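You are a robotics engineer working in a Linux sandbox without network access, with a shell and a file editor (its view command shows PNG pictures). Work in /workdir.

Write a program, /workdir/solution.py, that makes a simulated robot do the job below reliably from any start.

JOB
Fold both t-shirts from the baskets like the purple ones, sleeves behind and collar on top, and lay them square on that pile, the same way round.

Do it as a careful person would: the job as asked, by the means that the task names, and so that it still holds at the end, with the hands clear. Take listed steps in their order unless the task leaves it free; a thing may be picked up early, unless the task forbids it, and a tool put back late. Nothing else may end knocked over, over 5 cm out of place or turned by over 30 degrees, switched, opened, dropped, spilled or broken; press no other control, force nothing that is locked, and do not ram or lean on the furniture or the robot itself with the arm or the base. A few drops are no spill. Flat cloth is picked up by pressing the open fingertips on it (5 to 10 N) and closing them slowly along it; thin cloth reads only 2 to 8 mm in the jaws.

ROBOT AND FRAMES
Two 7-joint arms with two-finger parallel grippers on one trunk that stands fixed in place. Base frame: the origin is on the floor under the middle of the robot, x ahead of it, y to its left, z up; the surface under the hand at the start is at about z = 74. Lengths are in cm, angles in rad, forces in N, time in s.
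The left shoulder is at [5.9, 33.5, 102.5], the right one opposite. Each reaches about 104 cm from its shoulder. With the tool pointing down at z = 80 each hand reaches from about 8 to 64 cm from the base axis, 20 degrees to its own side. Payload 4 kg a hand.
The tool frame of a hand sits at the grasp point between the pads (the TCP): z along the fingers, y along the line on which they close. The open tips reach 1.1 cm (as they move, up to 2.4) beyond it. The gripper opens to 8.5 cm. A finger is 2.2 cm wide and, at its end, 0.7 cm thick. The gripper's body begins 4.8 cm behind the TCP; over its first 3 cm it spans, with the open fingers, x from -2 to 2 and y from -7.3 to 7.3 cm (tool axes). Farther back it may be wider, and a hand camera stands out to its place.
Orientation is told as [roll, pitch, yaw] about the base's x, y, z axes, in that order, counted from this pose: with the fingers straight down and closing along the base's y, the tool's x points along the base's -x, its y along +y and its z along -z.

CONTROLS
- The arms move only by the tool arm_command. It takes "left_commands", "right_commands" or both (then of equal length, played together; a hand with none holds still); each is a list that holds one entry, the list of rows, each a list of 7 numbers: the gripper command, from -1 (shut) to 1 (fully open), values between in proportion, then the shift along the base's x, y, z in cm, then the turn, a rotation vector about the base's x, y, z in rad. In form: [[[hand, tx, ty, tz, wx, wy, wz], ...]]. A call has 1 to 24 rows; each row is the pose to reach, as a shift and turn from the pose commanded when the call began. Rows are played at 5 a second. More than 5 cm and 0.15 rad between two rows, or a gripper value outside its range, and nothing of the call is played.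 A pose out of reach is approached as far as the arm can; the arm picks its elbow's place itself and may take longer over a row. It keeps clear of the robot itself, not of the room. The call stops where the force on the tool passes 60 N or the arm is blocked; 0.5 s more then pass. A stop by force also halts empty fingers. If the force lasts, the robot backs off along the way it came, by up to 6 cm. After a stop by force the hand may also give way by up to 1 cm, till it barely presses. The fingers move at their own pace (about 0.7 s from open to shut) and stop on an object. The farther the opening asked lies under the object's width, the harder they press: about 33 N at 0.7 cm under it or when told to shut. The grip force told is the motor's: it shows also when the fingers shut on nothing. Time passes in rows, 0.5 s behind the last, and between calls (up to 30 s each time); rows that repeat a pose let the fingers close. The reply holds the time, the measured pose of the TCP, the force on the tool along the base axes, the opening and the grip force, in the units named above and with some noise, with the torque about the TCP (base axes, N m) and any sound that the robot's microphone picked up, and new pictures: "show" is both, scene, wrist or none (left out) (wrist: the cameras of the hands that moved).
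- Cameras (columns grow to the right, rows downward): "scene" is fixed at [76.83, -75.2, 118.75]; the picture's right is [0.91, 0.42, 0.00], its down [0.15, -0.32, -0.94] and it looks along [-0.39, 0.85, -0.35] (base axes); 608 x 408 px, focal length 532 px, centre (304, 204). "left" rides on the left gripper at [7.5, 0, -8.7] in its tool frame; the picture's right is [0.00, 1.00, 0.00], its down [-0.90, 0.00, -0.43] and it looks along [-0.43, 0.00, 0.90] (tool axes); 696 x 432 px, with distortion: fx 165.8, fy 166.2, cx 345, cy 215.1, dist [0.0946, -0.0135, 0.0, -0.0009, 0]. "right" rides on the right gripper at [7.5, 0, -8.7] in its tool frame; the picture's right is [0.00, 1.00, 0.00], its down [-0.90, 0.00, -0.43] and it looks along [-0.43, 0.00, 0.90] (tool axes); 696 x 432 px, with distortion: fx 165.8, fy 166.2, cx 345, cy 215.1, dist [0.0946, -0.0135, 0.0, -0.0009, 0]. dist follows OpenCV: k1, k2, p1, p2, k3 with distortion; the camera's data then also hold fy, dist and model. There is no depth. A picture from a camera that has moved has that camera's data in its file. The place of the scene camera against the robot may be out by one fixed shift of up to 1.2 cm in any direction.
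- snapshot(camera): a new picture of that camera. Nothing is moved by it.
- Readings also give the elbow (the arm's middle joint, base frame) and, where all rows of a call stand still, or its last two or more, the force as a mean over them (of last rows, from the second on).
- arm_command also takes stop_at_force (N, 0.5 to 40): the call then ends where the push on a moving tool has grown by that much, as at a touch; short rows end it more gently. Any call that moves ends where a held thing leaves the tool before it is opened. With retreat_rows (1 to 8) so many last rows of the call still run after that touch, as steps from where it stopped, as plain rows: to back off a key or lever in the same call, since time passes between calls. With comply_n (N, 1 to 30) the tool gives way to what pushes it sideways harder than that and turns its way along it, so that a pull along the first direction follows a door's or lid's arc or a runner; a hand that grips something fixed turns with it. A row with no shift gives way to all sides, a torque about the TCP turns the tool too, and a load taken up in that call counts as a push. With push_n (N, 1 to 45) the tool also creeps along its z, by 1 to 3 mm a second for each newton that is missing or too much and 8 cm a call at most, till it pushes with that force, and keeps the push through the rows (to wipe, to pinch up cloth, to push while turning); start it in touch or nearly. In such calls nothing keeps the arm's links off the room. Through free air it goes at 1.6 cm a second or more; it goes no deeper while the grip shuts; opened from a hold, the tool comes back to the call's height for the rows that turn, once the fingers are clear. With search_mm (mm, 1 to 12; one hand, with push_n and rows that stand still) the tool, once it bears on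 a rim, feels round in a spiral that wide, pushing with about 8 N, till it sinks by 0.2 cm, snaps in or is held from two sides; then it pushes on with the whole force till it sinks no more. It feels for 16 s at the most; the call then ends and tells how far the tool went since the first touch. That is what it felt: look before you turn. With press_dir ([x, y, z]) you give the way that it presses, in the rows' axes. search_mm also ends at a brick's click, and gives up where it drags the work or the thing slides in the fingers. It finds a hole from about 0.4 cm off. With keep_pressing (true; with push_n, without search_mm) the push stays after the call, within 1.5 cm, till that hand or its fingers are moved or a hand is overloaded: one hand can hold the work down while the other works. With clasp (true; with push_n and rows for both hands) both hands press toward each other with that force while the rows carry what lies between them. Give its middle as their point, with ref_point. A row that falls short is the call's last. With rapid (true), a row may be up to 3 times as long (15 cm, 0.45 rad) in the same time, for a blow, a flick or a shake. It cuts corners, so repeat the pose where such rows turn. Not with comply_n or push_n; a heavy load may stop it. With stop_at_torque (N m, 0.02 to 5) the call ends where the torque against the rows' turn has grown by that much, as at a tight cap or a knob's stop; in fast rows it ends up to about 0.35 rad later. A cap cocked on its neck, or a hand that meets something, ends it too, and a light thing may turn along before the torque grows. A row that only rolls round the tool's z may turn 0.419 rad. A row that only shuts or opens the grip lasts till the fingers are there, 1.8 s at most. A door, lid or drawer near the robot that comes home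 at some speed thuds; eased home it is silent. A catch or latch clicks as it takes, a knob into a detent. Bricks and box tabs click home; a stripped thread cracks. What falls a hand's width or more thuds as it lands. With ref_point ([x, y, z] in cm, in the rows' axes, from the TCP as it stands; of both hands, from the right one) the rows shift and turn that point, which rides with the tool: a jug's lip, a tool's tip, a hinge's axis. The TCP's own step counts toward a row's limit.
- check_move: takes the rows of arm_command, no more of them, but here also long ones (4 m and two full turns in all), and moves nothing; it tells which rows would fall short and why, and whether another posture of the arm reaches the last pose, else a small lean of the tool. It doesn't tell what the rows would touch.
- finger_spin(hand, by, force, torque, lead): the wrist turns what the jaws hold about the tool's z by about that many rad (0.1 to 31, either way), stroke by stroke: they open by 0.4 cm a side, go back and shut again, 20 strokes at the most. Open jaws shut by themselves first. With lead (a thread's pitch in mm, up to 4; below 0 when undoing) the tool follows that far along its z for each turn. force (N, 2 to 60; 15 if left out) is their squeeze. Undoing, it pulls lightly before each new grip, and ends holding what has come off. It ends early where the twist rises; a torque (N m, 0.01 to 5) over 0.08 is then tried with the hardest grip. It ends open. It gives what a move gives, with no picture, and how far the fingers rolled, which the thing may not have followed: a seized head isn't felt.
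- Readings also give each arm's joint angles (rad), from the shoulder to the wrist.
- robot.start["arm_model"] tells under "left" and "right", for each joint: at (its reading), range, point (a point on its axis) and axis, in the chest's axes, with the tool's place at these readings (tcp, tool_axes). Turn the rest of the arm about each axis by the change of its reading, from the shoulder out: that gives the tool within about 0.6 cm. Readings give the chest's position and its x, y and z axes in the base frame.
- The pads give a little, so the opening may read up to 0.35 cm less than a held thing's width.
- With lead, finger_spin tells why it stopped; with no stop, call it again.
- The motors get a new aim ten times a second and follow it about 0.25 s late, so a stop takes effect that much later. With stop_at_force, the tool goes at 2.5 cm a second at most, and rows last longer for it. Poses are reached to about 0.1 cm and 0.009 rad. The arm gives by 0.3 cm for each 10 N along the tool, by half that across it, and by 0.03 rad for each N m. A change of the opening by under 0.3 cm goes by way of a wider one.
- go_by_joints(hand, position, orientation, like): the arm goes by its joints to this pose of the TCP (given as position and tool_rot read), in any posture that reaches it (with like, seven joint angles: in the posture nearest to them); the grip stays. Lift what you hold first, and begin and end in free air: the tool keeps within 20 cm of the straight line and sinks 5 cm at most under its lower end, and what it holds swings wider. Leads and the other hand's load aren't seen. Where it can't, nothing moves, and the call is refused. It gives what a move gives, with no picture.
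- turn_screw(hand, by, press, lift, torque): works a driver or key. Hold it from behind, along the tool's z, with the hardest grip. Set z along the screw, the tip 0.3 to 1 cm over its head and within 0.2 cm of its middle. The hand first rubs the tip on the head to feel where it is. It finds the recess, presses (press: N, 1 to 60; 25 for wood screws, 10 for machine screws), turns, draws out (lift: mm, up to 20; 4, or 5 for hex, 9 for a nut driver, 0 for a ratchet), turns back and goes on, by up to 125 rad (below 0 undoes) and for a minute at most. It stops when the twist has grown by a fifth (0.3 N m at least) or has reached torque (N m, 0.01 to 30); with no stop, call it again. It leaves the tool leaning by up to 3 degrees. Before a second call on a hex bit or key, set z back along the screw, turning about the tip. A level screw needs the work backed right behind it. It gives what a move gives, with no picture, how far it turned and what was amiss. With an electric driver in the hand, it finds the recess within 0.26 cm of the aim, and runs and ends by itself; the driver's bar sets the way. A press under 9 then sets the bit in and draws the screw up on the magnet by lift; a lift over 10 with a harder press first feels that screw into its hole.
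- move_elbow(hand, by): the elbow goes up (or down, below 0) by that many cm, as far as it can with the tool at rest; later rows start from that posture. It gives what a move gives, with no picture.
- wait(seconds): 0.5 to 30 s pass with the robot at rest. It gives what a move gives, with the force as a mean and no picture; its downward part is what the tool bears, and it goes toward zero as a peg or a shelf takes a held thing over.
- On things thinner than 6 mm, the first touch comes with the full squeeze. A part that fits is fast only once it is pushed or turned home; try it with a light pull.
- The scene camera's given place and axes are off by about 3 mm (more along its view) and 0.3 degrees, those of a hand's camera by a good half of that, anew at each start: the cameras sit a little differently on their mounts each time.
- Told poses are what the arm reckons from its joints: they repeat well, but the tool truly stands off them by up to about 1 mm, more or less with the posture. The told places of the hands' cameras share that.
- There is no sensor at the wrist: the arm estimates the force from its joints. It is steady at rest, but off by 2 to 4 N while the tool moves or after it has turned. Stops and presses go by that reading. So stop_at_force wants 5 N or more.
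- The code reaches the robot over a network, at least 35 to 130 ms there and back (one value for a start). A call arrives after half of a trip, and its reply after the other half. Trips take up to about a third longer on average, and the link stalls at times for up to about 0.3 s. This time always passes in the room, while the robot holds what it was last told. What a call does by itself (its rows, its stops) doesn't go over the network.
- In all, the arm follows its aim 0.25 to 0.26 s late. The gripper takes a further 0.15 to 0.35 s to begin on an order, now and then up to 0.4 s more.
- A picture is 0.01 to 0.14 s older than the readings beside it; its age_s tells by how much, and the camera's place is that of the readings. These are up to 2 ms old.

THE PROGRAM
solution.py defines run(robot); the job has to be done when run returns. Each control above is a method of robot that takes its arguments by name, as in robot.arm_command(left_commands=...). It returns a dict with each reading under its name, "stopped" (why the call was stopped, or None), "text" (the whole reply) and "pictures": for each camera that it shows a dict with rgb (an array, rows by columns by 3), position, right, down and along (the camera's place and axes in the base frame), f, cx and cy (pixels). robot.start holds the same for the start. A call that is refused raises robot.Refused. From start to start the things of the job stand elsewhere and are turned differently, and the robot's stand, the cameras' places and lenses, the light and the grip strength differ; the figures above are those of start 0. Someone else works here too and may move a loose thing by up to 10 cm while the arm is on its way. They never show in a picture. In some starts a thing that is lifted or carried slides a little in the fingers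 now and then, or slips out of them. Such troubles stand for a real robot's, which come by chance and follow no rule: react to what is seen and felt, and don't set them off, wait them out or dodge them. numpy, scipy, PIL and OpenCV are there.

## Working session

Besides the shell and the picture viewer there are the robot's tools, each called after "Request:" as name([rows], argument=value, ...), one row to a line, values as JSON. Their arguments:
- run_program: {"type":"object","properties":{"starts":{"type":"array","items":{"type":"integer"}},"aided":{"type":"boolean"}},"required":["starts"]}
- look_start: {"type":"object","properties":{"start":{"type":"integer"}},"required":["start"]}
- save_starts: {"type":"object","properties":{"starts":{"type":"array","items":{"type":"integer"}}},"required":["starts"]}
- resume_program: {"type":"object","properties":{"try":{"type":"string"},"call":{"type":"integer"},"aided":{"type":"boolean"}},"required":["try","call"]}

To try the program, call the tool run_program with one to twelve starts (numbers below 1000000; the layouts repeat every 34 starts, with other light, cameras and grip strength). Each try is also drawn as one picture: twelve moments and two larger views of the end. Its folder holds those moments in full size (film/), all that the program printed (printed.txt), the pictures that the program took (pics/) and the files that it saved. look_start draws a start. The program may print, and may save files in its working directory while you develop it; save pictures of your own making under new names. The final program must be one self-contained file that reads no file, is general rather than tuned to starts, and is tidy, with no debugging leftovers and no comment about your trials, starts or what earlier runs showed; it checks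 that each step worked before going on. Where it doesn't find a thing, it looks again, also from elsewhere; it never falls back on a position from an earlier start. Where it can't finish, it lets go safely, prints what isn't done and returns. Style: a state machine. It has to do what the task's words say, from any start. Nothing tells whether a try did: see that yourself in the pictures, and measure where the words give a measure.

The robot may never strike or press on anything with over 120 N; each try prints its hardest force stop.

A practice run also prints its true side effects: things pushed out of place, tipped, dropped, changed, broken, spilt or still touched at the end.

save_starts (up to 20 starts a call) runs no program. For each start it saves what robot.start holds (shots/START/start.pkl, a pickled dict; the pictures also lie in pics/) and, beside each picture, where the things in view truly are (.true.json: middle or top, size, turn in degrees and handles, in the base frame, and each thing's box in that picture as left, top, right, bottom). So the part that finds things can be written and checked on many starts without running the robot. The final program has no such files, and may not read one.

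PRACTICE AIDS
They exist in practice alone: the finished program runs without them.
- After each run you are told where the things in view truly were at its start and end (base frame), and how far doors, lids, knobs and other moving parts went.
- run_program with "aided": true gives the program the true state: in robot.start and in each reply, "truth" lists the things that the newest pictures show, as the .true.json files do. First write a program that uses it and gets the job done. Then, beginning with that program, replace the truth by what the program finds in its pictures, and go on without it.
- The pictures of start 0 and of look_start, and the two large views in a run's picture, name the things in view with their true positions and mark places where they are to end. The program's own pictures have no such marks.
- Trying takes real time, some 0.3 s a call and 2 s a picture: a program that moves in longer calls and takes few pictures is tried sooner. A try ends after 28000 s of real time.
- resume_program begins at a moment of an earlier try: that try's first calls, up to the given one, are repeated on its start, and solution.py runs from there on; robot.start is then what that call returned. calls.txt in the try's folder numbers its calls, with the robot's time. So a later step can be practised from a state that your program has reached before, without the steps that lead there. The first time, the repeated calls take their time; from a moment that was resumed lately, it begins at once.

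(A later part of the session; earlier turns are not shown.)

```bash
cd /workdir; sed -n 300,571p src/p3_job.py
```

```text
        return self.drop_ends(HANDS, [credit - 1 if points[hand] is kept else 2 for hand in HANDS])

    def lay_by_hem(self):
        """Hangs the shirt from its hem and lays it flat; if the hands would have to cross, a quarter turn comes first."""
        hem, arms = self.hem, self.arms
        turn = wrap(180 * self.face_up - hem.angle)
        crossing = abs(turn) > 112
        way = -1 if self.face_up != crossing else 1
        corners = {hand: hem.point(-PINCH_INSET, way * SIDE[hand] * (hem.size[1] / 2 - PINCH_INSET + 0.3)) for hand in HANDS}
        apart = np.clip(hem.size[1] - 1.0, 27.0, 29.0)
        if crossing:
            turn = wrap(turn + 180) - 90
            stations = [(vec(self.near + 22, self.middle + aside), z, apart) for aside, z in ((14, 119), (15, 105), (-14, TABLE + 1.8))]
        else:
            profile = ((4, 119), (-1, 117), (10, 106.5), (23, 93.5), (35, 82), (40, 77), (42.5, TABLE + 1.6))
            stations = [(vec(self.near + ahead, self.middle), z, apart) for ahead, z in profile]
        last = {hand: stations[-1][0] + SIDE[hand] * apart / 2 * unit(rotated(corners["left"] - corners["right"], turn)) for hand in HANDS}
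        options = {hand: arms.suited(hand, pinch_options(corners[hand], TABLE, wrap(hem.angle, 180), PINCH_WIDTH, twist_cost=0.4),
                                     (last[hand] - corners[hand], turn)) for hand in HANDS}
        self.hem_lays, self.face_up = self.hem_lays + 1, False
        self.carry([options], lambda grips: arms.through(grips, self.pair_route(grips, turn, stations)))
        self.face_up = crossing and way > 0
        return self.drop_ends(HANDS, [2, 2])

    # ------------------------------------------------------------ folding

    def fold(self, points, angle, travels, way, lean, height):
        """Pinches two points and turns the cloth over, each point going its own distance in one direction."""
        arms = self.arms

        def route(grips):
            travel = {hand: travels[length(np.subtract(points, q[:2])).argmin()] for hand, q in grips.items()}
            ends = arms.eased({hand: pitched(changed(q, way * travel[hand], height), -way, max(lean + q[TILT] @ way, 0))
                               for hand, q in grips.items()})
            arc = lambda hand, turned: changed(grips[hand] + (ends[hand] - grips[hand]) * (1 - np.cos(turned)) / 2,
                                               rise=0.36 * travel[hand] * np.sin(turned))
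            return [arms.eased({hand: arc(hand, turned) for hand in HANDS}) for turned in np.pi * np.arange(1, 6) / 6] + [ends]

        choices = [{hand: arms.suited(hand, pinch_options(points[index], TABLE, angle, PINCH_WIDTH, twist_cost=0.4), (way * travels[index], 0))
                    for hand, index in zip(HANDS, order)} for order in ((0, 1), (1, 0))]
        self.ends = []
        self.let_go(self.carry(choices, route, step=2.5))

    def fold_sides(self):
        """Folds each side with its sleeve onto the back."""
        body = self.body
        stations = vec(12.0, body.size[0] - 2.5) - body.size[0] / 2
        checks = np.linspace(-0.36, 0.44, 12) * body.size[0]
        for side, end in ((1, 1), (-1, 0)):
            reaches = side * self.shirt.extents(body, 0, stations)[end] - PINCH_INSET
            points = [body.point(along, side * reach) for along, reach in zip(stations, reaches)]
            travels = 2 * (reaches - FOLDED_WIDTH / 2) - 0.8
            self.fold(points, body.angle, travels, -side * towards(body.angle + 90), 25.0, 1.6)
            self.shirt = self.see_shirt()
            if np.abs(side * self.shirt.extents(body, 0, checks)[end] - FOLDED_WIDTH / 2).max() > 3.0:
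                raise Trouble("a side did not fold straight")
        return self.fold_across

    def fold_across(self):
        """Folds the lower half onto the upper."""
        strip = self.shirt.rectangle(self.body.angle)
        collar = self.shirt.extents(strip, 1, np.arange(-7.0, 7.1, 2.0))[0].min()
        along = strip.size[0] / 2 - 1.6
        sides = self.shirt.extents(strip, 0, [along - 1])[:, 0] + vec(1, -1) * PINCH_INSET
        travel = 2 * (along - collar - FOLDED_LENGTH) - 1.8
        self.fold([strip.point(along, across) for across in sides], strip.angle, [travel] * 2, -towards(strip.angle), 35.0, 3.2)
        centre = strip.point(collar + FOLDED_LENGTH / 2, 0)
        self.shirt = self.shirt_in(self.look_over(centre + vec(4, 0)), centre, 70, TABLE + 1.2) or self.see_shirt()
        package = self.shirt.rectangle(strip.angle)
        if np.abs(np.subtract(package.size, PILE_SIZE)).max() > 3.0 or self.shirt.overhang(package) > 3.0:
            raise Trouble("the folded shirt is not square or not of the pile's size")
        self.package = replace(package, top=TABLE + 4.5)
        return self.fetch_pile

    # ------------------------------------------------------------ moving the pile

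    def watching(self, hand, y):
        """A pose from which a hand's camera sees the pile, from beside the other hand's work."""
        shoulder = self.arms.shoulder[hand][:2]
        offset = vec(self.pile.centre[0] - 26, min(y, self.wall - 15)) - shoulder
        xy = shoulder + unit(offset) * np.clip(length(offset), 32, 80)
        sight = self.pile.centre - xy
        return pose(xy, 104, heading(sight), OPEN, unit(sight) * (heading(vec(104 - TABLE, length(sight))) - 12))

    def pushing(self, hand, box, along, side, gap, before, stiffness):
        """The best station with one hand's shut fingers against the lowest shirt of the pile and the other watching."""
        xy = box.point(along, side * (PILE_SIZE[1] / 2 + PAD_HALF_WIDTH + gap))
        ahead, inward, twist = combinations(np.arange(0, 67, 3), np.arange(-3, 31, 3), np.arange(-120, 121, 15)).T
        tilts = rotated(np.column_stack([ahead, -side * inward]), box.angle)
        change = 0.5 * length(tilts - before[TILT]) + np.abs(box.angle + twist - before[YAW])
        costs = 0.3 * ahead + np.abs(inward - 15) + 0.2 * np.abs(twist - 80 * side) + stiffness * change
        present, self.pile = self.pile, box
        self.note_obstacles()
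        view = self.watching(OTHER[hand], box.centre[1] + 10 * side - 40 * SIDE[hand])
        best = self.arms.choose({hand: variations(pose(xy, TABLE + 1.3, box.angle), tilts, twist, costs), OTHER[hand]: free_options(view)})
        self.pile = present
        self.note_obstacles()
        return best

    def slide_pile(self, goal):
        """Pushes the pile sideways to a place in short strokes, steering by where the push is set."""
        arms, stance = self.arms, None
        for _ in range(16):
            pile = self.pile
            aside = pile.local(goal.centre)[1]
            if abs(aside) < 1.5 or (stance and aside * stance[1] > 0):
                break
            side, stroke = -np.sign(aside), min(abs(aside), 8.0)
            course = np.clip(wrap(heading(goal.centre - pile.centre) - 90 - goal.angle, 180), -9, 9) * (abs(aside) > 12)
            turn = np.clip(0.8 * (goal.angle + course - pile.angle), -stroke, stroke)
            along = np.clip(-side * 60 * np.radians(turn) / stroke, -3, 3)
            then = replace(pile, centre=pile.point(0, -side * stroke), angle=pile.angle + turn)
            plans = []
            for hand in HANDS:
                in_touch = stance == (hand, side)
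                start, cost = self.pushing(hand, pile, along, side, 0.7 if in_touch else 1.3, arms.at[hand], 0.6 if in_touch else 0.05)
                end, more = self.pushing(hand, then, along, side, 0.0, start[hand], 0.6)
                plans.append((cost + more + 150 * (hand == "right"), hand, start, end))
            _, hand, start, end = min(plans, key=lambda plan: plan[0])
            if stance != (hand, side):
                self.leave_pile(stance)
                arms.move(arms.way_to({**start, hand: changed(start[hand], z=pile.top + 1)}, self.safe_height()))
                arms.move([start], stop_at_force=12)
            stance = hand, side
            arms.move([start, end], step=2.0)
            self.pile = then
            if not self.read_pile(arms.pictures([OTHER[hand]]), 4, 15):
                self.leave_pile(stance)
                stance = None
                self.see_pile()
        self.leave_pile(stance)

    def leave_pile(self, stance):
        if stance:
            hand, side = stance
            clear = {hand: changed(self.arms.at[hand], 1.2 * side * towards(self.pile.angle + 90))}
            self.arms.move([clear, self.arms.lifted(clear, self.safe_height())])

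    def fetch_pile(self):
        """Slides the pile toward the middle, no further than both hands need to lay the shirt on it."""
        self.see_pile()
        self.pile_home = self.pile_home or self.pile
        for _ in range(3):
            places = [replace(self.pile_home, centre=vec(self.pile_home.centre[0], self.pile.centre[1] - shift)) for shift in range(0, 70, 3)]
            if self.stacking(self.pile)[0] < 60:
                return self.stack
            goal = next((place for place in places if self.stacking(place)[0] < 15), None) or min(places, key=lambda place: self.stacking(place)[0])
            self.pile_fetched = True
            self.slide_pile(replace(goal, centre=goal.centre - vec(0, 1.5)))
            self.see_pile()
        return self.stack

    def return_pile(self):
        """Slides the pile back; while a shirt is still to come, it leaves room for a hand by the wall."""
        home = self.pile_home
        goal = replace(home, centre=np.minimum(home.centre, (np.inf, self.wall - 23))) if self.waiting else home
        for _ in range(3):
            self.see_pile()
            if abs(self.pile.centre[1] - goal.centre[1]) < 2.2:
                self.pile_fetched = False
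                return self.inspect if self.ends is None else self.next_shirt
            self.slide_pile(goal)
        raise Trouble("the pile would not go back to its place")

    # ------------------------------------------------------------ stacking

    def over_pile(self, pile, hand, along, z, lean, pitch):
        """A hand that holds a corner of the package's fold, camera outward, at a place along the pile."""
        q = pose(pile.point(along, SIDE[hand] * (self.package.size[1] / 2 - 2.3)), z, pile.angle + 90 * SIDE[hand], 0,
                 -SIDE[hand] * lean * towards(pile.angle + 90))
        return pitched(q, towards(pile.angle), pitch)

    def stacking(self, pile):
        """The cost of laying the package on a pile at that place, with the best leans and pitch for it."""
        arms, span = self.arms, self.package.size[0]
        present, self.pile = self.pile, pile
        self.note_obstacles()
        leans, pitches = np.arange(-10, 46, 5), np.arange(55, 96, 10)
        costs, balls, best_pitch = {}, {}, {}
        for hand in HANDS:
            high = np.array([self.over_pile(pile, hand, span / 2 - 0.5, pile.top + span, lean, pitch) for lean in leans for pitch in pitches])
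            low = np.array([self.over_pile(pile, hand, 2 - span / 2, pile.top + 3.5, lean, 55) for lean in leans])
            high_costs = arms.hindrance(hand, high)[1].reshape(len(leans), -1) + 0.1 * (pitches - 55)
            balls[hand], low_costs = arms.hindrance(hand, low)
            costs[hand], best_pitch[hand] = high_costs.min(1) + low_costs + 0.2 * np.abs(leans - 20 + 10 * SIDE[hand]), pitches[high_costs.argmin(1)]
        total = costs["left"][:, None] + costs["right"] + np.array([arms.crowding(balls["right"], one) for one in balls["left"]])
        picked = dict(zip(HANDS, np.unravel_index(total.argmin(), total.shape)))
        self.pile = present
        self.note_obstacles()
        return total.min(), {hand: (leans[index], best_pitch[hand][index]) for hand, index in picked.items()}

    def stack(self):
        """Lifts the package by its fold and lays it on the pile, collar first, which turns it face up."""
        arms, pile, package = self.arms, self.pile, self.package
        (span, width), stance = package.size, self.stacking(pile)[1]
        options = {}
        for hand in HANDS:
            xy = package.point(span / 2 - 1.3, SIDE[hand] * (width / 2 - 2.3))
            poses, costs = pinch_options(xy, TABLE + 0.4, package.angle + 90 * SIDE[hand], 4.5, -stance[hand][0], 2.0)
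            options[hand] = poses, costs + 100 * (np.abs(poses[:, YAW] - package.angle - 90 * SIDE[hand]) > 90)
        over = lambda along, rise, share: {hand: self.over_pile(pile, hand, along, pile.top + rise, lean, 55 + share * (pitch - 55))
                                           for hand, (lean, pitch) in stance.items()}
        lay = [over(span / 2 - 0.5, span + 3, 1), over(span / 2 - 0.5, span - 2, 1), over(0, span / 2, 0.5),
               over(4.5 - span / 2, 4.2, 0), over(2 - span / 2, 2.0, 0)]

        def route(grips):
            lifts = [{hand: changed(q, -back * towards(package.angle), rise) for hand, q in grips.items()} for back, rise in ((2, 8), (7, 18))]
            raised = {hand: changed(q, z=pile.top + span + 3) for hand, q in lifts[-1].items()}
            return arms.through(grips, lifts + [raised, lay[0]])[:-1] + lay

        self.package, self.ends = None, []
        self.note_obstacles()
        self.let_go(self.carry([options], route, step=3.0), -2.5 * towards(pile.angle))
        return self.check_stack

    def check_stack(self):
        pile = self.pile
        shirt = self.shirt_in(self.look_over(pile.centre + vec(3, 0), pile.top + 30), pile.centre, 70, pile.top + 1.2)
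        if shirt is None or pile.distance(shirt.centre) > 0:
            raise Trouble("the shirt is not on the pile")
        self.laid = shirt.rectangle(pile.angle), shirt
        self.top_hue = np.median(hue(shirt.colours()))
        self.pile = replace(pile, top=pile.top + FOLDED_HEIGHT)
        self.waiting.pop(0)
        self.fallback = self.return_pile
        return self.return_pile if self.pile_fetched else self.next_shirt

    # ------------------------------------------------------------ ending, and mending what went wrong

    def tidy_up(self):
        self.fallback = self.tidy_up
        self.see_basket("right")
        self.slide_basket(self.basket_home)
        self.go_to({hand: self.park(hand) for hand in HANDS})
        print("Both shirts lie folded on the pile.")

    def recover(self):
        """Puts down what is held and goes back to the last state that begins with a look."""
        arms = self.arms
        holding = [hand for hand in HANDS if arms.holds(hand)]
        self.ends, self.package = [], None
        if self.fallback == self.inspect and holding:
            hand = holding[0]
            self.let_go([OTHER[hand]])
            self.go_to({OTHER[hand]: self.park(OTHER[hand])})
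            if self.pile_fetched:
                at = lambda z: {hand: pose((self.near + 10, self.middle), z, arms.at[hand][YAW])}
                arms.move(arms.through(arms.at, [{hand: changed(arms.at[hand], z=125)}, at(125), at(TABLE + 6)]))
            else:
                arms.move(self.cone_route(hand, arms.at[hand], 0.0))
                return self.drop_ends([hand], [2])
        self.let_go(HANDS)
        if self.pile_fetched and self.fallback == self.inspect:
            self.ends = None
            return self.return_pile
        return self.fallback

    def give_up(self):
        self.let_go(HANDS)
        print(f"Not done: {len(self.waiting)} of the 2 shirts do not lie folded on the pile.")


def run(robot):
    job = Job(robot)
    state, troubles = job.survey, 0
    while state:
        try:
            state = state()
        except (Trouble, robot.Refused) as trouble:
            print(f"{state.__name__}: {trouble}")
            troubles += 1
            state = job.recover if troubles < 25 else job.give_up if troubles == 25 else None
```

```bash
cd /workdir; cat dev/e9.py dev/hook.py dev/mk.sh dev/lib.py dev/mont.py; cat dev/lay.py | head -c 3000
```

```text
DEV={'shirts':2,'limit':2700,'lays':9,'troubles':6}
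def fake_blob(P):
    v=TopView.__new__(TopView); c=np.mean(P,0); v.cell=0.25; v.origin=c-40; v.z=74
    v.points=v.origin+np.stack(np.meshgrid(np.arange(0,80,.25),np.arange(0,80,.25),indexing='ij'),-1)
    v.rgb=np.full((1,320,320,3),(200,170,50),np.float32); v.seen=np.ones((1,320,320),bool)
    m=cv2.fillPoly(np.zeros((320,320),np.uint8),[np.rint((np.array(P)-v.origin)/.25).astype(np.int32)[:,::-1]],1)
    return v.blobs(m,50)[0]
def install_mock(job,S):
    L=LAYOUT[START%34]; G=globals()
    G['find_heaps']=lambda p:[vec(*L['cb'][:2]),vec(*L['gb'][:2])]; G['find_purple']=lambda p:vec(*L['pile'])
    G['find_pile']=lambda p,g,a,b:g; G['find_table_edge']=lambda p,ax,*a:(L['x0'],L['pile'][1]+19.5)[ax]
    def fb(p,near,re):
        for b in job.baskets.values():
            if length(b.centre-near)<1: return b
        return [Box(vec(*L[k][:2]),L[k][2]+90,BASKET_SIZE,BASKET_TOP) for k in ('cb','gb') if length(near-L[k][:2])<1][0]
    G['find_basket']=fb
    def shirt_in(*a,**k):
        st=S['cur']; last=S['last']; o=vec(job.near,job.middle)
        if st=='next_shirt':
            side=job.waiting[0]; S['n']=0
            return fake_blob(job.baskets[side].centre+rotated(np.array([(15,0),(9,4),(4,10),(-6,10),(-12,2),(-8,-8),(3,-10),(9,-4)]),135. if side=='left' else -45.))
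        if st=='inspect' and last=='lay_by_one_end': return fake_blob(job.ends[0][0]+rotated(np.array([(2,0),(-8,4),(-35,9),(-42,12),(-44,7),(-38,1),(-47,-9),(-25,-10),(-6,-2)]),142.))
        if st=='inspect' and last=='lay_by_two_ends': return fake_blob(o+np.array([(3,22),(10,20),(11,16),(37,15),(37,-15),(11,-16),(10,-20),(3,-22)]))
        if st=='inspect': return fake_blob(o+np.array([(0,6),(3,15),(8,23),(15,20),(15,15.7),(43,15.7),(43,-15.7),(15,-15.7),(15,-19),(8,-20),(3,-15),(0,-6)]))
        if st=='fold_sides':
            S['n']+=1
            if S['n']==1: return fake_blob(o+np.array([(0,6),(2,9.3),(43,9.3),(43,-15.7),(15,-15.7),(15,-21),(8,-22),(3,-15),(0,-6)]))
            return fake_blob(o+np.array([(0,9.3),(43,9.3),(43,-9.3),(0,-9.3)]))
        if st=='fold_across': return fake_blob(o+np.array([(0,9.3),(22.7,9.3),(22.7,-9.3),(0,-9.3)]))
        return fake_blob(job.pile.corners()[[0,1,3,2]])
    job.shirt_in=shirt_in
def draw(view,blob,name,marks=()):
    im=np.zeros(view.rgb.shape[1:],np.float32)
    for k in range(len(view.rgb))[::-1]: im[view.seen[k]]=view.rgb[k][view.seen[k]]
    im=np.ascontiguousarray(im.clip(0,255).astype(np.uint8)[::-1,::-1,::-1]); H,W=im.shape[:2]
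    px=lambda p:np.rint(vec(W-1,H-1)-((np.asarray(p)[...,:2]-view.origin)/view.cell)[...,::-1]).astype(np.int32)
    cv2.polylines(im,[px(blob.outline)],True,(255,0,255),1)
    for p,c in marks: cv2.circle(im,tuple(int(x) for x in px(p)),3,c,-1)
    c=px(blob.centre); R=120 if blob.area>560 else 72
    cv2.imwrite(name,cv2.getRectSubPix(im,(2*R,2*R),(float(c[0]),float(c[1]))))
def run(robot):
    r=Spy(robot); job=Job(r); a=job.arms; S={'cur':None,'last':None,'k':0}
    if MOCK: install_mock(job,S)
    inner=job.shirt_in
    def T(): return r.truth.get({'left':'yellow t-shirt','right':'orange t-shirt'}[job.waiting[0]],{})
    def shirt_in(*x,**k):
        b=inner(*x,**k); t=T(); S['k']+=1
        if b is not None and not MOCK:
            marks=[(c,col) for c,col in zip(t.get('own_corners',[]),[(255,0,0),(255,255,0),(0,0,255),(0,120,0)])]+([(t['neck'],(0,0,0))] if 'neck' in t else [])
            draw(b.view,b,f"o_{S['k']:02d}_{S['cur'] if S['cur']!='inspect' else S['last']}.png",marks)
            bx=b.rectangle(0.)
            log(f"   seen {S['k']} c{b.centre.round(1)} area {b.area:.0f} rect {np.round(bx.size,1)} a{bx.angle:.1f} c{bx.centre.round(1)} over {b.overhang(bx):.1f} print {b.shows_print()} | top {t.get('top_z')} open {t.get('lies_open')} neck {t.get('neck')}")
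        return b
    job.shirt_in=shirt_in
    plan=a.plan
    def plan2(ch,route):
        out=plan(ch,route); log('   grips',{h:q.round(0).astype(int).tolist() for h,q in out[0].items()},'end',{h:q.round(0).astype(int).tolist() for h,q in out[1][-1][-1].items()}); return out
    a.plan=plan2
    rp=job.read_pile
    def rp2(*x):
        e=job.pile; ok=rp(*x)
        if not MOCK: log('   pile',r.n,ok,'exp',e.centre.round(1),round(e.angle,1),'est',job.pile.centre.round(1),round(job.pile.angle,1),'true',[(t['centre'][:2],t['yaw']+90) for n,t in sorted(r.truth.items()) if 'pile' in n])
        return ok
    job.read_pile=rp2
    if 'setup' in globals(): setup(job,r,S)
    state,troubles=job.survey,0
    while state:
        S['last'],S['cur']=(S['cur'] if S['cur']!='inspect' else S['last']),state.__name__; r.log(S['cur'])
        if S['cur']=='next_shirt' and 2-len(job.waiting)>=DEV['shirts'] and job.waiting: break
        if time.time()-T0>DEV.get('limit',1e9) or job.lays>DEV.get('lays',99): log('LIMIT'); break
        try: state=state()
        except (Trouble,robot.Refused) as e:
            log('TROUBLE',S['cur'],repr(e)[:200],[a.at[h].round(0).astype(int).tolist() for h in HANDS]); troubles+=1
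            state=job.recover if troubles<DEV.get('troubles',25) else None
        except Exception: log(traceback.format_exc()[-1200:]); break
    r.log('end')

import os, time, traceback, pickle
START=int(os.getcwd().split('start')[-1].split('_')[0]) if 'start' in os.getcwd() else -1
MOCK='mock' in os.getcwd()
T0=time.time()
def log(*a):
    with open('log.txt','a') as f: f.write(' '.join(map(str,a))+'\n')
class Spy:
    def __init__(s,r):
        s.r=r; s.start=r.start; s.Refused=r.Refused; s.truth={}; s.n=0; s.last=r.start; s.keep(r.start); s.rec=[]
    def keep(s,rep):
        if 'left_position' in rep: s.last=rep
        for t in rep.get('truth',[]) or []:
            nm=t['name']
            if 'purple' in nm: nm='pile%d'%(t['centre'][2]>76)
            s.truth[nm]=t
        return rep
    def __getattr__(s,k):
        f=getattr(s.r,k)
        def g(*a,**kw):
            s.n+=1; rep=s.keep(f(*a,**kw))
            s.rec.append((s.n,k,kw,{x:y for x,y in rep.items() if x!='pictures'}))
            if rep.get('stopped') or 'short' in rep.get('text',''): log('   !!',s.n,k,rep.get('stopped'),[l[:250] for l in rep['text'].split('\n') if 'short' in l])
            return rep
        return g
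    def log(s,tag):
        r=s.last; o=f"[{tag}] #{s.n} t={r.get('time')} real={time.time()-T0:.0f}"
        for h in HANDS: o+=f" | {np.round(r[h+'_position'],1).tolist()} F{r[h+'_ft_force']} w{r[h+'_gripper_width']}"
        log(o)
        pickle.dump(s.rec,open('rec.pkl','wb'))
#!/bin/bash
cd /workdir/dev; cat ../src/p?_*.py hook.py lay.py "$@" > /workdir/solution.py
import glob,pickle,time,sys,os
sys.path.insert(0,'/workdir/dev')
exec(''.join(open(f).read() for f in sorted(glob.glob('/workdir/src/p?_*.py'))))
from cam import loadpic
exec(open('/workdir/dev/lay.py').read())
def img(view,S=None,layer=None):
    out=np.zeros(view.rgb.shape[1:],np.float32)
    for k in range(len(view.rgb))[::-1] if layer is None else [layer]: out[view.seen[k]]=view.rgb[k][view.seen[k]]
    return np.ascontiguousarray(out.clip(0,255).astype(np.uint8)[::-1,::-1,::-1])
def px(view,p):
    c=(np.asarray(p)[...,:2]-view.origin)/view.cell; H,W=view.points.shape[:2]
    return np.rint(np.stack([W-1-c[...,1],H-1-c[...,0]],-1)).astype(np.int32)
def dot(im,view,p,col,r=3): cv2.circle(im,tuple(int(v) for v in px(view,p)),r,col,-1)
def poly(im,view,P,col,closed=True): cv2.polylines(im,[px(view,P)],closed,col,1)
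def sheet(ims,cols,S=None,out='/workdir/view/a.jpg'):
    if S: ims=[cv2.resize(i,(S,S),interpolation=cv2.INTER_AREA) for i in ims]
    while len(ims)%cols: ims.append(np.zeros_like(ims[0]))
    cv2.imwrite(out,np.vstack([np.hstack(ims[i:i+cols]) for i in range(0,len(ims),cols)]),[cv2.IMWRITE_JPEG_QUALITY,90])
def label(im,t,y=12): cv2.putText(im,str(t),(2,y),0,0.42,(0,0,255),1)
import sys, cv2, numpy as np
# usage: mont.py out cols scale files...
out,cols,sc=sys.argv[1],int(sys.argv[2]),float(sys.argv[3]); fs=sys.argv[4:]
ims=[]
for f in fs:
    im=cv2.imread(f); im=cv2.resize(im,None,fx=sc,fy=sc,interpolation=cv2.INTER_AREA if sc<1 else cv2.INTER_CUBIC)
    cv2.putText(im,f.split('/')[-1][:-4],(3,14),0,0.5,(0,0,255),1); ims.append(im)
H=max(i.shape[0] for i in ims); W=max(i.shape[1] for i in ims)
ims=[cv2.copyMakeBorder(i,0,H-i.shape[0],0,W-i.shape[1],0) for i in ims]
while len(ims)%cols: ims.append(np.zeros_like(ims[0]))
cv2.imwrite(out,np.vstack([np.hstack(ims[i:i+cols]) for i in range(0,len(ims),cols)]),[cv2.IMWRITE_JPEG_QUALITY,90])
LAYOUT={0: {'cb': (53.7, 53.1, -90.0), 'gb': (62.2, -15.6, -104.0), 'pile': (84.5, 49.5), 'x0': 39.0}, 1: {'cb': (58.1, 41.5, -93.0), 'gb': (70.5, -26.8, -100.0), 'pile': (84.5, 39.5), 'x0': 39.0}, 2: {'cb': (60.1, 34.1, -101.0), 'gb': (60.1, -37.5, -82.0), 'pile': (89.5, 34.5), 'x0': 44.0}, 3: {'cb': (60.5, 36.5, -92.0), 'gb': (68.7, -34.6, -105), 'pile': (89.5, 34.5), 'x0': 44.0}, 4: {'cb': (39.6, 34.6, -95.0), 'gb': (49.6, -31.3, -102.0), 'pile': (69.5, 34.5), 'x0': 24.0}, 5: {'cb': (51.4, 38.2, -89.0), 'gb': (56.6, -35.5, -89.0), 'pile': (79.5, 34.5), 'x0': 34.0}, 6: {'cb': (59.3, 62.0, -87.0), 'gb': (68.5, -5.9, -84.0), 'pile': (89.5, 59.5), 'x0': 44.0}, 7: {'cb': (38.8, 71.0, -90.0), 'gb': (35.8, 6.9, -88.0), 'pile': (64.5, 69.5),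 'x0': 19.0}, 8: {'cb': (60.3, 64.1, -90), 'gb': (71.6, -5.2, -92), 'pile': (89.5, 64.5), 'x0': 44.0}, 9: {'cb': (59.0, 33.0, -90.0), 'gb': (69.2, -34.5, -121.0), 'pile': (84.5, 29.5), 'x0': 39.0}, 10: {'cb': (61.4, 48.6, -79.0), 'gb': (60.7, -16.8, -77.0), 'pile': (89.5, 49.5), 'x0': 44.0}, 11: {'cb': (43.5, 36.1, -90.0), 'gb': (56.9, -31.3, -69), 'pile': (69.5, 34.5), 'x0': 24.0}, 12: {'cb': (44.2, 51.6, -98.0), 'gb': (49.9, -18.6, -89.0), 'pile': (74.5, 49.5), 'x0': 29.0}, 13: {'cb': (56.8, 60.9, -96.0), 'gb': (66.1, -9.9, -83.0), 'pile': (84.5, 59.5), 'x0': 39.0}, 14: {'cb': (56.4, 42.3, -89.0), 'gb': (72.2, -25.1, -110.0), 'pile': (84.5, 39.5), 'x0': 39.0}, 15: {'cb': (39.0, 70.8, -91.0), 'gb': (44.2, -2.1, -94.0), 'pile': (64.5, 69.5), 'x0': 19.0}, 16: {'cb': (51.0, 59.7, -84.0), 'gb': (60.3, -4.8, -98.0), 'pile': (79.5, 59.5), 'x0': 34.0}, 17: {'cb': (59.8, 56.5, -89.0), 'gb': (81.2, -15.6, -116), 'pile': (89.5, 54.5), 'x0': 44.0}, 18: {'cb': (65.3, 51.8, -94.0), 'gb': (85.7, -25.7, -87), 'pile': (94.5, 49.5), 'x0': 49.0}, 19: {'cb': (56.1, 60.9, -77.0), 'gb': (69.9, -19.7, -106), 'pile': (84.5, 59.5), 'x0': 39.0}, 20: {'cb': (56.8, 41.3, -85.0), 'gb': (70.2, -30.2, -69), 'pile': (84.5, 39.5), 'x0': 39.0}, 21: {'cb': (60.5, 44.5, -99.0), 'gb': (80.2, -33.9, -74), 'pile': (89.5, 44.5), 'x0': 44.0}, 22: {'cb': (41.9, 37.0, -87.0), 'gb': (48.6, -40.4, -96.0), 'pile': (69.5, 34.5), 'x0': 24.0}, 23: {'cb': (38.6, 36.3, -86.0), 'gb': (41.5, -32.2, -95.0), 'pile': (69.5, 34.5), 'x0': 24.0}, 24: {'cb': (52.0, 47.9, -87.0), 'gb': (48.3, -25.6, -92.0), 'pile': (79.5, 44.5), 'x0': 34.0}, 25: {'cb': (56.9, 40.4, -89.0), 'gb': (74.7, -33.0, -63), 'pile': (84.5, 39.5), 'x0': 39.0}, 26: {'cb': (53.0, 63.3, -85.0), 'gb': (53.6, -5.1, -102.0), 'pile': (79.5, 64.5), 'x0': 34.0}, 27: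 {'cb': (60.5, 34.2, -102.0), 'gb': (82.0, -38.9, -118), 'pile': (89.5, 34.5), 'x0': 44.0}, 28: {'cb': (52.5, 35.5, -94.0), 'gb': (56.6, -28.3, -111.0), 'pile': (79.5, 34.5), 'x0': 34.0}, 29: {'cb': (44.8, 40.1, -90.0), 'gb': (60.0, -38.7, -118), 'pile': (74.5, 39.5), 'x0': 29.0}, 30: {'cb': (36.9, 78.6, -81.0), 'gb': (40.2, 9.9, -90.0), 'pile': (64.5, 79.5), 'x0': 19.0}, 31: {'cb': (40.0, 35.1, -86.0), 'gb': (44.3, -38.6, -101.0), 'pile': (69.5, 3
```

```bash
cd /workdir/runs; for s in 412 431 439 420; do echo "=== $s"; cut -c1-260 015_start$s/log.txt; done
```

```text
=== 412
[survey] #0 t=0.0 real=0 | [50.6, 38.8, 109.8] F[0.0, 0.0, 0.0] w8.53 | [45.3, -7.9, 109.4] F[0.0, 0.0, 0.0] w8.53
   !! 2 arm_command stopped in row 1 (left hand): the arm was blocked (upper arm on something outside); the commanded pose is now the measured one []
TROUBLE survey Trouble('stopped in row 1 (left hand): the arm was blocked (upper arm on something outside); the commanded pose is now the measured one') [[33, 27, 109, 21, 1, 6, 8], [33, -21, 110, 21, 0, 5, 8]]
[recover] #2 t=7.0 real=8 | [32.6, 27.3, 111.7] F[1.9, -2.4, 3.1] w8.53 | [32.3, -20.9, 112.1] F[5.1, -0.2, -1.1] w8.53
[survey] #3 t=10.3 real=12 | [32.6, 27.3, 119.3] F[1.1, -3.4, 2.9] w3.56 | [32.3, -20.9, 119.6] F[5.5, -3.3, -3.3] w3.51
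[make_room] #6 t=11.8 real=18 | [31.8, 23.3, 112.2] F[2.5, -2.7, 3.7] w8.53 | [31.8, -24.8, 112.2] F[5.4, -2.9, -3.1] w8.53
   !! 7 arm_command stopped in row 4 (left hand): the arm was blocked (upper arm on something outside); the commanded pose is now the measured one []
TROUBLE make_room Trouble('stopped in row 4 (left hand): the arm was blocked (upper arm on something outside); the commanded pose is now the measured one') [[34, 30, 108, 16, 2, -1, 8], [36, -26, 108, 22, 0, 0, 8]]
[recover] #7 t=14.9 real=21 | [33.0, 29.8, 110.2] F[0.0, -2.9, 3.9] w8.53 | [35.2, -25.7, 110.6] F[4.3, -3.4, -1.5] w8.53
[make_room] #8 t=17.5 real=24 | [33.0, 29.7, 117.7] F[1.4, -4.3, 2.8] w3.51 | [35.1, -25.7, 118.2] F[5.6, -2.4, -3.7] w3.48
   !! 9 arm_command stopped in row 4 (left hand): the arm was blocked (upper arm on something outside); the commanded pose is now the measured one []
TROUBLE make_room Trouble('stopped in row 4 (left hand): the arm was blocked (upper arm on something outside); the commanded pose is now the measured one') [[35, 38, 108, 10, 3, 0, 8], [40, -27, 108, 21, 0, 0, 8]]
[recover] #9 t=19.7 real=27 | [34.3, 37.4, 110.6] F[2.9, -2.4, 2.6] w8.53 | [38.9, -26.7, 110.6] F[4.1, -2.7, -1.7] w8.53
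[make_room] #10 t=22.2 real=29 | [34.3, 37.5, 118.1] F[0.0, -2.6, 2.4] w3.48 | [38.9, -26.6, 118.1] F[5.0, -2.1, -1.0] w3.51
[next_shirt] #19 t=35.9 real=81 | [34.7, 40.3, 108.3] F[1.7, -4.8, 3.8] w8.53 | [31.2, -37.7, 108.2] F[-1.3, 1.4, -1.5] w8.53
   !! 20 arm_command stopped in row 3 (left hand): the arm was blocked (upper arm on something outside); the commanded pose is now the measured one []
TROUBLE next_shirt Trouble('stopped in row 3 (left hand): the arm was blocked (upper arm on something outside); the commanded pose is now the measured one') [[33, 36, 106, 14, 2, 0, 8], [34, -42, 106, 15, -1, 0, 8]]
[recover] #20 t=38.3 real=83 | [32.8, 36.0, 108.1] F[0.7, -1.5, 2.0] w8.53 | [32.9, -41.7, 108.4] F[-1.7, -0.7, -1.4] w8.53
[inspect] #21 t=41.6 real=85 | [32.8, 36.0, 115.6] F[2.0, -3.5, 1.1] w3.51 | [32.8, -41.8, 115.8] F[-0.8, 0.2, -0.8] w3.56
   !! 28 arm_command stopped in row 9 (left hand): the arm was blocked (upper arm on something outside); the commanded pose is now the measured one []
TROUBLE inspect Trouble('stopped in row 9 (left hand): the arm was blocked (upper arm on something outside); the commanded pose is now the measured one') [[33, 34, 105, 20, 4, -1, 8], [35, -44, 106, 11, 0, 0, 8]]
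[recover] #28 t=50.3 real=98 | [31.7, 33.4, 107.7] F[3.0, -5.2, 1.7] w8.53 | [34.8, -43.7, 108.3] F[-2.5, 0.8, -1.2] w8.53
[inspect] #29 t=52.9 real=101 | [31.7, 33.4, 115.2] F[2.2, -3.3, 1.8] w3.51 | [34.8, -43.7, 115.7] F[-0.7, 1.0, -1.1] w3.48
   seen 5 c[39.9 36.6] area 375 rect [18.3 21.3] a-5.9 c[40.2 35.7] over 2.4 print False | top 81.7 open 0.24 neck [38.0, 24.8, 74.5]
[lay_by_one_end] #37 t=60.7 real=116 | [31.3, 35.2, 108.0] F[0.9, -4.6, 2.7] w8.53 | [34.6, -45.5, 108.4] F[-1.6, 0.6, -1.3] w8.53
   grips {'left': [32, 46, 75, -14, 6, -24, 3]} end {'left': [34, 9, 76, 0, 0, -8, 0]}
   !! 40 arm_command stopped in row 7 (left hand): the arm was blocked (upper arm on something outside); the commanded pose is now the measured one []
TROUBLE lay_by_one_end Trouble('stopped in row 7 (left hand): the arm was blocked (upper arm on something outside); the commanded pose is now the measured one') [[31, 45, 89, -8, 5, -19, 3], [35, -46, 106, 10, 0, 0, 8]]
[end] #40 t=65.0 real=120 | [31.8, 44.8, 91.2] F[0.8, -2.8, 3.5] w2.96 | [34.5, -45.7, 108.4] F[-2.2, 2.3, -0.4] w8.53
=== 431
[survey] #0 t=0.0 real=0 | [45.4, 29.8, 103.2] F[0.0, 0.0, 0.0] w8.52 | [37.4, -4.5, 110.2] F[0.0, 0.0, 0.0] w8.52
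[make_room] #4 t=6.2 real=11 | [31.2, 24.4, 112.2] F[1.8, -1.8, 1.0] w8.52 | [31.2, -23.6, 112.3] F[1.6, 2.5, -4.0] w8.52
[next_shirt] #13 t=19.5 real=57 | [34.6, 40.2, 108.4] F[-0.1, -2.7, 0.7] w8.52 | [31.0, -36.2, 108.2] F[1.2, -2.0, -1.3] w8.52
   seen 1 c[38.1 37.9] area 359 rect [18.6 20.9] a-17.6 c[37.5 37.2] over 3.8 print False | top 81.7 open 0.24 neck [38.6, 26.4, 74.5]
[lay_by_one_end] #15 t=21.1 real=61 | [31.0, 32.4, 108.2] F[0.0, -3.3, 0.6] w8.52 | [34.6, -45.1, 108.4] F[0.5, -1.1, -2.6] w8.52
   grips {'left': [28, 45, 75, -14, 5, -19, 3]} end {'left': [34, 11, 76, 0, 0, -28, 0]}
   !! 18 arm_command stopped in row 8 (left hand): the arm was blocked (upper arm on something outside); the commanded pose is now the measured one []
TROUBLE lay_by_one_end Trouble('stopped in row 8 (left hand): the arm was blocked (upper arm on something outside); the commanded pose is now the measured one') [[28, 45, 85, -14, 5, -19, 3], [35, -45, 106, 10, 0, 0, 8]]
[recover] #18 t=25.2 real=66 | [28.7, 44.8, 87.6] F[-1.6, -3.1, 0.4] w2.96 | [34.6, -45.0, 108.3] F[1.8, -0.8, -0.6] w8.52
[inspect] #19 t=27.7 real=68 | [28.7, 44.8, 95.1] F[-1.4, -2.1, -0.5] w3.48 | [34.6, -45.0, 115.8] F[0.3, -0.2, -1.5] w3.48
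   seen 4 c[38. 38.] area 371 rect [19.  20.9] a-19.2 c[37.4 37.3] over 3.8 print False | top 81.7 open 0.24 neck [38.6, 26.4, 74.5]
[lay_by_one_end] #27 t=36.1 real=83 | [31.0, 36.2, 108.3] F[0.2, -4.6, -0.4] w8.52 | [34.6, -44.9, 108.4] F[0.4, -0.2, -1.7] w8.52
   grips {'left': [28, 46, 75, -18, 12, -33, 3]} end {'left': [34, 11, 76, 0, 0, -38, 0]}
   !! 31 arm_command stopped in row 2 (left hand): the force on the tool changed by as much as was asked; the commanded pose now lies on the row's line, as far along as the tool got []
TROUBLE lay_by_one_end Trouble("stopped in row 2 (left hand): the force on the tool changed by as much as was asked; the commanded pose now lies on the row's line, as far along as the tool got") [[28, 46, 78, -18, 12, -34, 3], [35, -45, 106, 10, 0, 0, 8]]
[recover] #31 t=42.6 real=97 | [28.6, 45.3, 79.9] F[1.8, 0.2, 3.6] w3.0 | [34.6, -45.0, 108.3] F[2.3, -0.6, -0.5] w8.52
[inspect] #32 t=46.1 real=115 | [28.6, 45.3, 87.3] F[-0.7, 0.2, 0.5] w3.48 | [34.6, -45.0, 115.8] F[-0.2, -1.9, 0.0] w3.56
   seen 7 c[37.9 38. ] area 372 rect [18.9 20.7] a-19.7 c[37.1 37.3] over 3.8 print False | top 81.7 open 0.24 neck [38.6, 26.3, 74.5]
[lay_by_one_end] #40 t=53.2 real=128 | [31.0, 36.1, 108.2] F[0.8, -0.4, 0.6] w8.52 | [34.5, -45.0, 108.2] F[2.1, -1.0, -0.9] w8.52
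   grips {'left': [28, 46, 75, -18, 11, -31, 3]} end {'left': [34, 11, 76, 0, 0, -38, 0]}
   !! 44 arm_command stopped in row 2 (left hand): the force on the tool changed by as much as was asked; the commanded pose now lies on the row's line, as far along as the tool got []
TROUBLE lay_by_one_end Trouble("stopped in row 2 (left hand): the force on the tool changed by as much as was asked; the commanded pose now lies on the row's line, as far along as the tool got") [[28, 46, 78, -18, 11, -31, 3], [35, -45, 106, 10, 0, 0, 8]]
[recover] #44 t=59.5 real=142 | [28.4, 45.1, 79.9] F[1.7, 1.0, 0.6] w3.0 | [34.7, -45.0, 108.4] F[1.6, -1.1, -1.5] w8.52
[inspect] #45 t=61.8 real=155 | [28.4, 45.1, 87.4] F[1.5, 0.2, 0.7] w3.52 | [34.6, -45.0, 116.0] F[-0.9, -0.6, -0.3] w3.52
   seen 10 c[37.8 37.9] area 372 rect [18.9 20.6] a-19.6 c[37.  37.3] over 4.0 print False | top 81.7 open 0.24 neck [38.6, 26.2, 74.5]
[lay_by_one_end] #53 t=69.5 real=170 | [31.1, 36.2, 108.2] F[3.4, -0.1, -0.8] w8.52 | [34.6, -44.9, 108.4] F[0.9, -2.0, -0.9] w8.52
   grips {'left': [27, 46, 75, -17, 7, -22, 3]} end {'left': [34, 11, 76, 0, 0, -28, 0]}
   !! 57 arm_command stopped in row 2 (left hand): the force on the tool changed by as much as was asked; the commanded pose now lies on the row's line, as far along as the tool got []
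TROUBLE lay_by_one_end Trouble("stopped in row 2 (left hand): the force on the tool changed by as much as was asked; the commanded pose now lies on the row's line, as far along as the tool got") [[28, 46, 78, -16, 7, -22, 3], [35, -45, 106, 10, 0, 0, 8]]
[recover] #57 t=75.5 real=184 | [28.2, 45.3, 80.0] F[2.0, -3.0, 2.6] w3.0 | [34.6, -45.0, 108.4] F[0.6, -0.8, -0.6] w8.52
[inspect] #58 t=78.0 real=200 | [28.1, 45.3, 87.4] F[1.2, -1.9, -0.3] w3.48 | [34.6, -45.0, 115.8] F[0.7, 0.3, 1.0] w3.56
   !! 65 arm_command stopped in row 9 (left hand): the arm was blocked (upper arm on something outside); the commanded pose is now the measured one []
TROUBLE inspect Trouble('stopped in row 9 (left hand): the arm was blocked (upper arm on something outside); the commanded pose is now the measured one') [[33, 31, 105, 21, 2, -1, 8], [36, -39, 106, 12, 1, 0, 8]]
[recover] #65 t=86.3 real=213 | [32.4, 31.1, 107.6] F[2.7, -1.8, 0.7] w8.52 | [35.1, -39.4, 108.3] F[0.3, -0.2, -1.2] w8.52
[inspect] #66 t=89.7 real=215 | [32.4, 31.0, 115.1] F[2.3, -2.0, -0.8] w3.48 | [35.1, -39.3, 115.9] F[1.3, -2.7, 0.2] w3.52
   !! 73 arm_command stopped in row 9 (left hand): the arm was blocked (upper arm on something outside); the commanded pose is now the measured one []
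TROUBLE inspect Trouble('stopped in row 9 (left hand): the arm was blocked (upper arm on something outside); the commanded pose is now the measured one') [[33, 33, 105, 21, 1, -1, 8], [35, -42, 106, 11, 0, 0, 8]]
[end] #73 t=98.1 real=229 | [31.8, 33.4, 107.7] F[1.1, -0.9, -1.3] w8.52 | [34.8, -41.8, 108.4] F[0.2, -0.3, -2.9] w8.52
=== 439
[survey] #0 t=0.0 real=0 | [46.7, 41.2, 101.1] F[0.0, 0.0, 0.0] w8.51 | [53.0, -11.8, 102.2] F[0.0, 0.0, 0.0] w8.51
   !! 1 arm_command stopped in row 23 (left hand): the arm was blocked (upper arm on something outside); the commanded pose is now the measured one []
TROUBLE survey Trouble('stopped in row 23 (left hand): the arm was blocked (upper arm on something outside); the commanded pose is now the measured one') [[35, 31, 108, 19, 1, 25, 8], [36, -18, 109, 19, 0, 24, 8]]
[recover] #1 t=6.0 real=7 | [34.2, 31.2, 110.5] F[-1.0, -2.1, 0.9] w8.51 | [34.9, -17.9, 110.8] F[-1.2, 1.5, 1.6] w8.51
[survey] #2 t=8.6 real=12 | [34.2, 31.2, 118.0] F[-1.9, -0.9, -0.6] w3.47 | [34.8, -17.9, 118.4] F[0.7, 1.6, 2.2] w3.47
[make_room] #5 t=10.0 real=19 | [32.0, 23.0, 112.2] F[0.8, 0.3, 0.2] w8.51 | [32.1, -24.9, 112.2] F[-1.2, 2.9, 2.9] w8.51
   !! 6 arm_command stopped in row 5 (left hand): the arm was blocked (upper arm on something outside); the commanded pose is now the measured one []
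TROUBLE make_room Trouble('stopped in row 5 (left hand): the arm was blocked (upper arm on something outside); the commanded pose is now the measured one') [[34, 31, 108, 15, 2, -1, 8], [34, -29, 108, 22, 0, 0, 8]]
[recover] #6 t=13.1 real=23 | [33.3, 30.6, 109.9] F[-0.9, -2.0, 0.7] w8.51 | [33.3, -29.3, 110.4] F[-0.2, 2.2, 3.1] w8.51
[make_room] #7 t=15.7 real=27 | [33.3, 30.5, 117.4] F[-2.2, -2.1, -0.8] w3.53 | [33.3, -29.3, 117.9] F[-0.6, 1.6, 1.9] w3.56
   !! 8 arm_command stopped in row 4 (left hand): the arm was blocked (upper arm on something outside); the commanded pose is now the measured one []
TROUBLE make_room Trouble('stopped in row 4 (left hand): the arm was blocked (upper arm on something outside); the commanded pose is now the measured one') [[35, 40, 106, 9, 2, 0, 8], [36, -34, 106, 21, 0, 0, 8]]
[recover] #8 t=18.1 real=30 | [34.6, 39.4, 108.6] F[0.2, -0.5, 0.1] w8.51 | [34.7, -34.0, 108.6] F[0.0, 1.2, 2.3] w8.51
[make_room] #9 t=20.5 real=33 | [34.6, 39.4, 116.1] F[-1.6, -0.7, -0.9] w3.47 | [34.7, -34.0, 116.2] F[0.5, 2.2, 2.8] w3.47
[next_shirt] #18 t=33.1 real=91 | [34.6, 40.3, 108.4] F[0.1, -1.2, -0.5] w8.51 | [31.1, -37.3, 108.2] F[-1.4, 0.1, -0.9] w8.51
   seen 1 c[39.4 37. ] area 355 rect [17.9 20.5] a-15.2 c[39.1 36.1] over 4.0 print False | top 81.7 open 0.24 neck [39.9, 25.1, 74.5]
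[lay_by_one_end] #20 t=35.5 real=96 | [31.3, 31.1, 108.1] F[-1.3, 0.2, 1.0] w8.51 | [34.6, -45.4, 108.4] F[-1.2, -1.2, -0.8] w8.51
   grips {'left': [30, 45, 75, -13, 7, -28, 3]} end {'left': [34, 10, 76, 0, 0, -28, 0]}
   !! 23 arm_command stopped in row 7 (left hand): the arm was blocked; the commanded pose is now the measured one []
TROUBLE lay_by_one_end Trouble('stopped in row 7 (left hand): the arm was blocked; the commanded pose is now the measured one') [[30, 44, 88, -9, 6, -23, 3], [35, -45, 106, 10, 0, 0, 8]]
[recover] #23 t=41.3 real=104 | [30.3, 43.4, 90.8] F[-0.3, -0.5, 0.1] w3.05 | [34.6, -45.2, 108.4] F[-0.5, -0.3, -1.0] w8.51
[inspect] #24 t=44.6 real=108 | [30.3, 43.4, 98.3] F[-0.5, -0.1, -0.9] w3.53 | [34.6, -45.4, 115.8] F[-1.0, -1.4, -0.5] w3.53
   !! 31 arm_command stopped in row 7 (left hand): the arm was blocked (upper arm on something outside); the commanded pose is now the measured one []
TROUBLE inspect Trouble('stopped in row 7 (left hand): the arm was blocked (upper arm on something outside); the commanded pose is now the measured one') [[35, 25, 106, 20, 1, 0, 8], [36, -34, 106, 15, 0, 0, 8]]
[recover] #31 t=51.1 real=121 | [33.8, 24.7, 108.1] F[-0.8, -2.0, 0.6] w8.48 | [35.8, -33.8, 108.3] F[-1.2, -0.2, 0.0] w8.51
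[inspect] #32 t=53.7 real=123 | [33.8, 24.7, 115.6] F[-0.4, -0.9, -0.1] w3.47 | [35.7, -33.7, 115.8] F[-1.7, -1.0, -1.2] w3.53
   !! 39 arm_command stopped in row 7 (left hand): the arm was blocked (upper arm on something outside); the commanded pose is now the measured one []
TROUBLE inspect Trouble('stopped in row 7 (left hand): the arm was blocked (upper arm on something outside); the commanded pose is now the measured one') [[35, 25, 106, 21, 1, 0, 8], [36, -34, 106, 15, 0, 0, 8]]
[end] #39 t=61.4 real=134 | [33.7, 24.8, 108.2] F[-2.2, -1.1, 0.9] w8.51 | [35.7, -33.6, 108.3] F[-2.1, 0.1, -1.1] w8.51
=== 420
[survey] #0 t=0.0 real=0 | [33.7, 47.4, 105.5] F[0.0, 0.0, 0.0] w8.51 | [37.4, 4.0, 100.8] F[0.0, 0.0, 0.0] w8.51
[make_room] #4 t=6.2 real=12 | [35.8, 39.9, 112.2] F[-1.4, 1.6, -3.4] w8.51 | [35.8, -8.0, 112.2] F[-5.9, -1.8, -0.5] w8.51
[next_shirt] #13 t=19.7 real=48 | [34.6, 54.4, 108.3] F[-0.4, 0.6, -3.9] w8.51 | [35.1, -21.6, 108.2] F[3.0, -1.7, 0.0] w8.51
   seen 1 c[44.1 53.5] area 355 rect [17.5 20.7] a-4.0 c[44.5 53. ] over 2.9 print False | top 81.7 open 0.24 neck [42.2, 41.9, 74.5]
[lay_by_one_end] #15 t=21.9 real=52 | [35.5, 47.8, 108.2] F[-1.8, 2.0, -4.2] w8.51 | [34.6, -45.0, 108.4] F[2.5, 1.1, -0.8] w8.51
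   grips {'left': [36, 63, 75, -13, 12, -42, 3]} end {'left': [36, 25, 76, 0, 0, -38, 0]}
   !! 19 arm_command stopped in row 2 (left hand): the force on the tool changed by as much as was asked; the commanded pose now lies on the row's line, as far along as the tool got []
TROUBLE lay_by_one_end Trouble("stopped in row 2 (left hand): the force on the tool changed by as much as was asked; the commanded pose now lies on the row's line, as far along as the tool got") [[36, 63, 78, -13, 12, -42, 3], [35, -45, 106, 10, 0, 0, 8]]
[recover] #19 t=28.2 real=69 | [36.6, 62.3, 79.9] F[0.9, -1.7, 1.1] w3.03 | [34.6, -44.9, 108.4] F[1.2, -1.1, 0.5] w8.51
[inspect] #20 t=30.8 real=85 | [36.6, 62.2, 87.4] F[1.1, -0.9, -2.4] w3.55 | [34.6, -44.9, 115.8] F[2.7, -1.4, -2.8] w3.55
   seen 2 c[44.7 53.6] area 288 rect [16.  17.7] a19.4 c[44.7 54.6] over 4.3 print False | top 81.7 open 0.24 neck [42.2, 41.8, 74.5]
   seen 3 c[44.1 53.5] area 365 rect [17.7 20.6] a-5.3 c[44.7 52.9] over 2.9 print False | top 81.7 open 0.24 neck [42.2, 41.8, 74.5]
[lay_by_one_end] #25 t=37.4 real=95 | [35.7, 53.5, 108.1] F[2.2, -3.2, 0.6] w8.51 | [34.5, -45.1, 108.3] F[1.9, -1.4, -1.0] w8.51
   !! 27 check_move None ['left hand would fall short: row 14, 15 (row 14: joint 1 at its end (1 is at the shoulder); short by 9.9 cm and 0.122 rad; another posture of the arm reaches the last pose)']
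   !! 28 check_move None ['left hand would fall short: row 14, 15 (row 14: joint 1 at its end (1 is at the shoulder); short by 9.9 cm and 0.122 rad; another posture of the arm reaches the last pose)']
   !! 29 check_move None ['left hand would fall short: row 14, 15 (row 14: joint 1 at its end (1 is at the shoulder); short by 9.9 cm and 0.122 rad; another posture of the arm reaches the last pose)']
   !! 30 check_move None ['left hand would fall short: row 15, 16 (row 15: joint 1 at its end (1 is at the shoulder); short by 9.9 cm and 0.14 rad; another posture of the arm reaches the last pose)']
   grips {'left': [36, 63, 75, -27, 14, -16, 3]} end {'left': [36, 25, 76, 0, 0, -18, 0]}
   !! 37 arm_command None ['left hand out of reach, approached as far as the arm can: row 7 (row 7: joint 1 at its end (1 is at the shoulder); short by 1.5 cm and 0.017 rad)']
TROUBLE lay_by_one_end Trouble('a hand fell short of its pose') [[69, 5, 125, 34, -17, -18, 0], [35, -45, 106, 10, 0, 0, 8]]
[recover] #37 t=58.0 real=230 | [67.8, 5.4, 127.0] F[-0.9, -2.1, 2.3] w0.33 | [34.6, -45.0, 108.4] F[0.7, -2.8, 0.1] w8.51
   !! 40 arm_command None ['left hand out of reach, approached as far as the arm can: row 2 (row 2: joint 1 at its end (1 is at the shoulder); short by 0.9 cm and 0.017 rad)']
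TROUBLE recover Trouble('a hand fell short of its pose') [[69, 5, 127, 35, -19, -17, 0], [35, -45, 106, 10, 0, 0, 8]]
[recover] #40 t=62.8 real=265 | [67.9, 5.7, 129.0] F[-1.3, -2.9, 1.4] w0.33 | [34.6, -44.9, 108.4] F[0.7, -3.0, -0.1] w8.51
   !! 43 arm_command None ['left hand out of reach, approached as far as the arm can: row 3 (row 3: joint 1 at its end (1 is at the shoulder); short by 2.0 cm and 0.035 rad)']
TROUBLE recover Trouble('a hand fell short of its pose') [[70, 5, 128, 36, -21, -17, 0], [35, -45, 106, 10, 0, 0, 8]]
[recover] #43 t=68.0 real=301 | [68.2, 5.3, 129.8] F[-1.3, -3.1, 2.6] w0.33 | [34.7, -45.0, 108.3] F[1.2, -2.2, 1.7] w8.51
   !! 46 arm_command None ['left hand out of reach, approached as far as the arm can: row 3 (row 3: joint 1 at its end (1 is at the shoulder); short by 2.2 cm and 0.017 rad)']
TROUBLE recover Trouble('a hand fell short of its pose') [[70, 4, 128, 36, -21, -17, 0], [35, -45, 106, 10, 0, 0, 8]]
[recover] #46 t=73.2 real=339 | [68.3, 5.2, 129.8] F[-1.5, -3.7, 1.4] w0.33 | [34.6, -45.0, 108.3] F[2.9, -1.8, -0.7] w8.51
   !! 49 arm_command None ['left hand out of reach, approached as far as the arm can: row 3 (row 3: joint 1 at its end (1 is at the shoulder); short by 2.1 cm and 0.017 rad)']
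TROUBLE recover Trouble('a hand fell short of its pose') [[70, 4, 128, 36, -21, -17, 0], [35, -45, 106, 10, 0, 0, 8]]
[end] #49 t=78.3 real=374 | [68.4, 5.0, 129.8] F[-1.9, -1.8, -0.3] w0.33 | [34.6, -45.0, 108.3] F[1.3, -1.1, -0.4] w8.47
```

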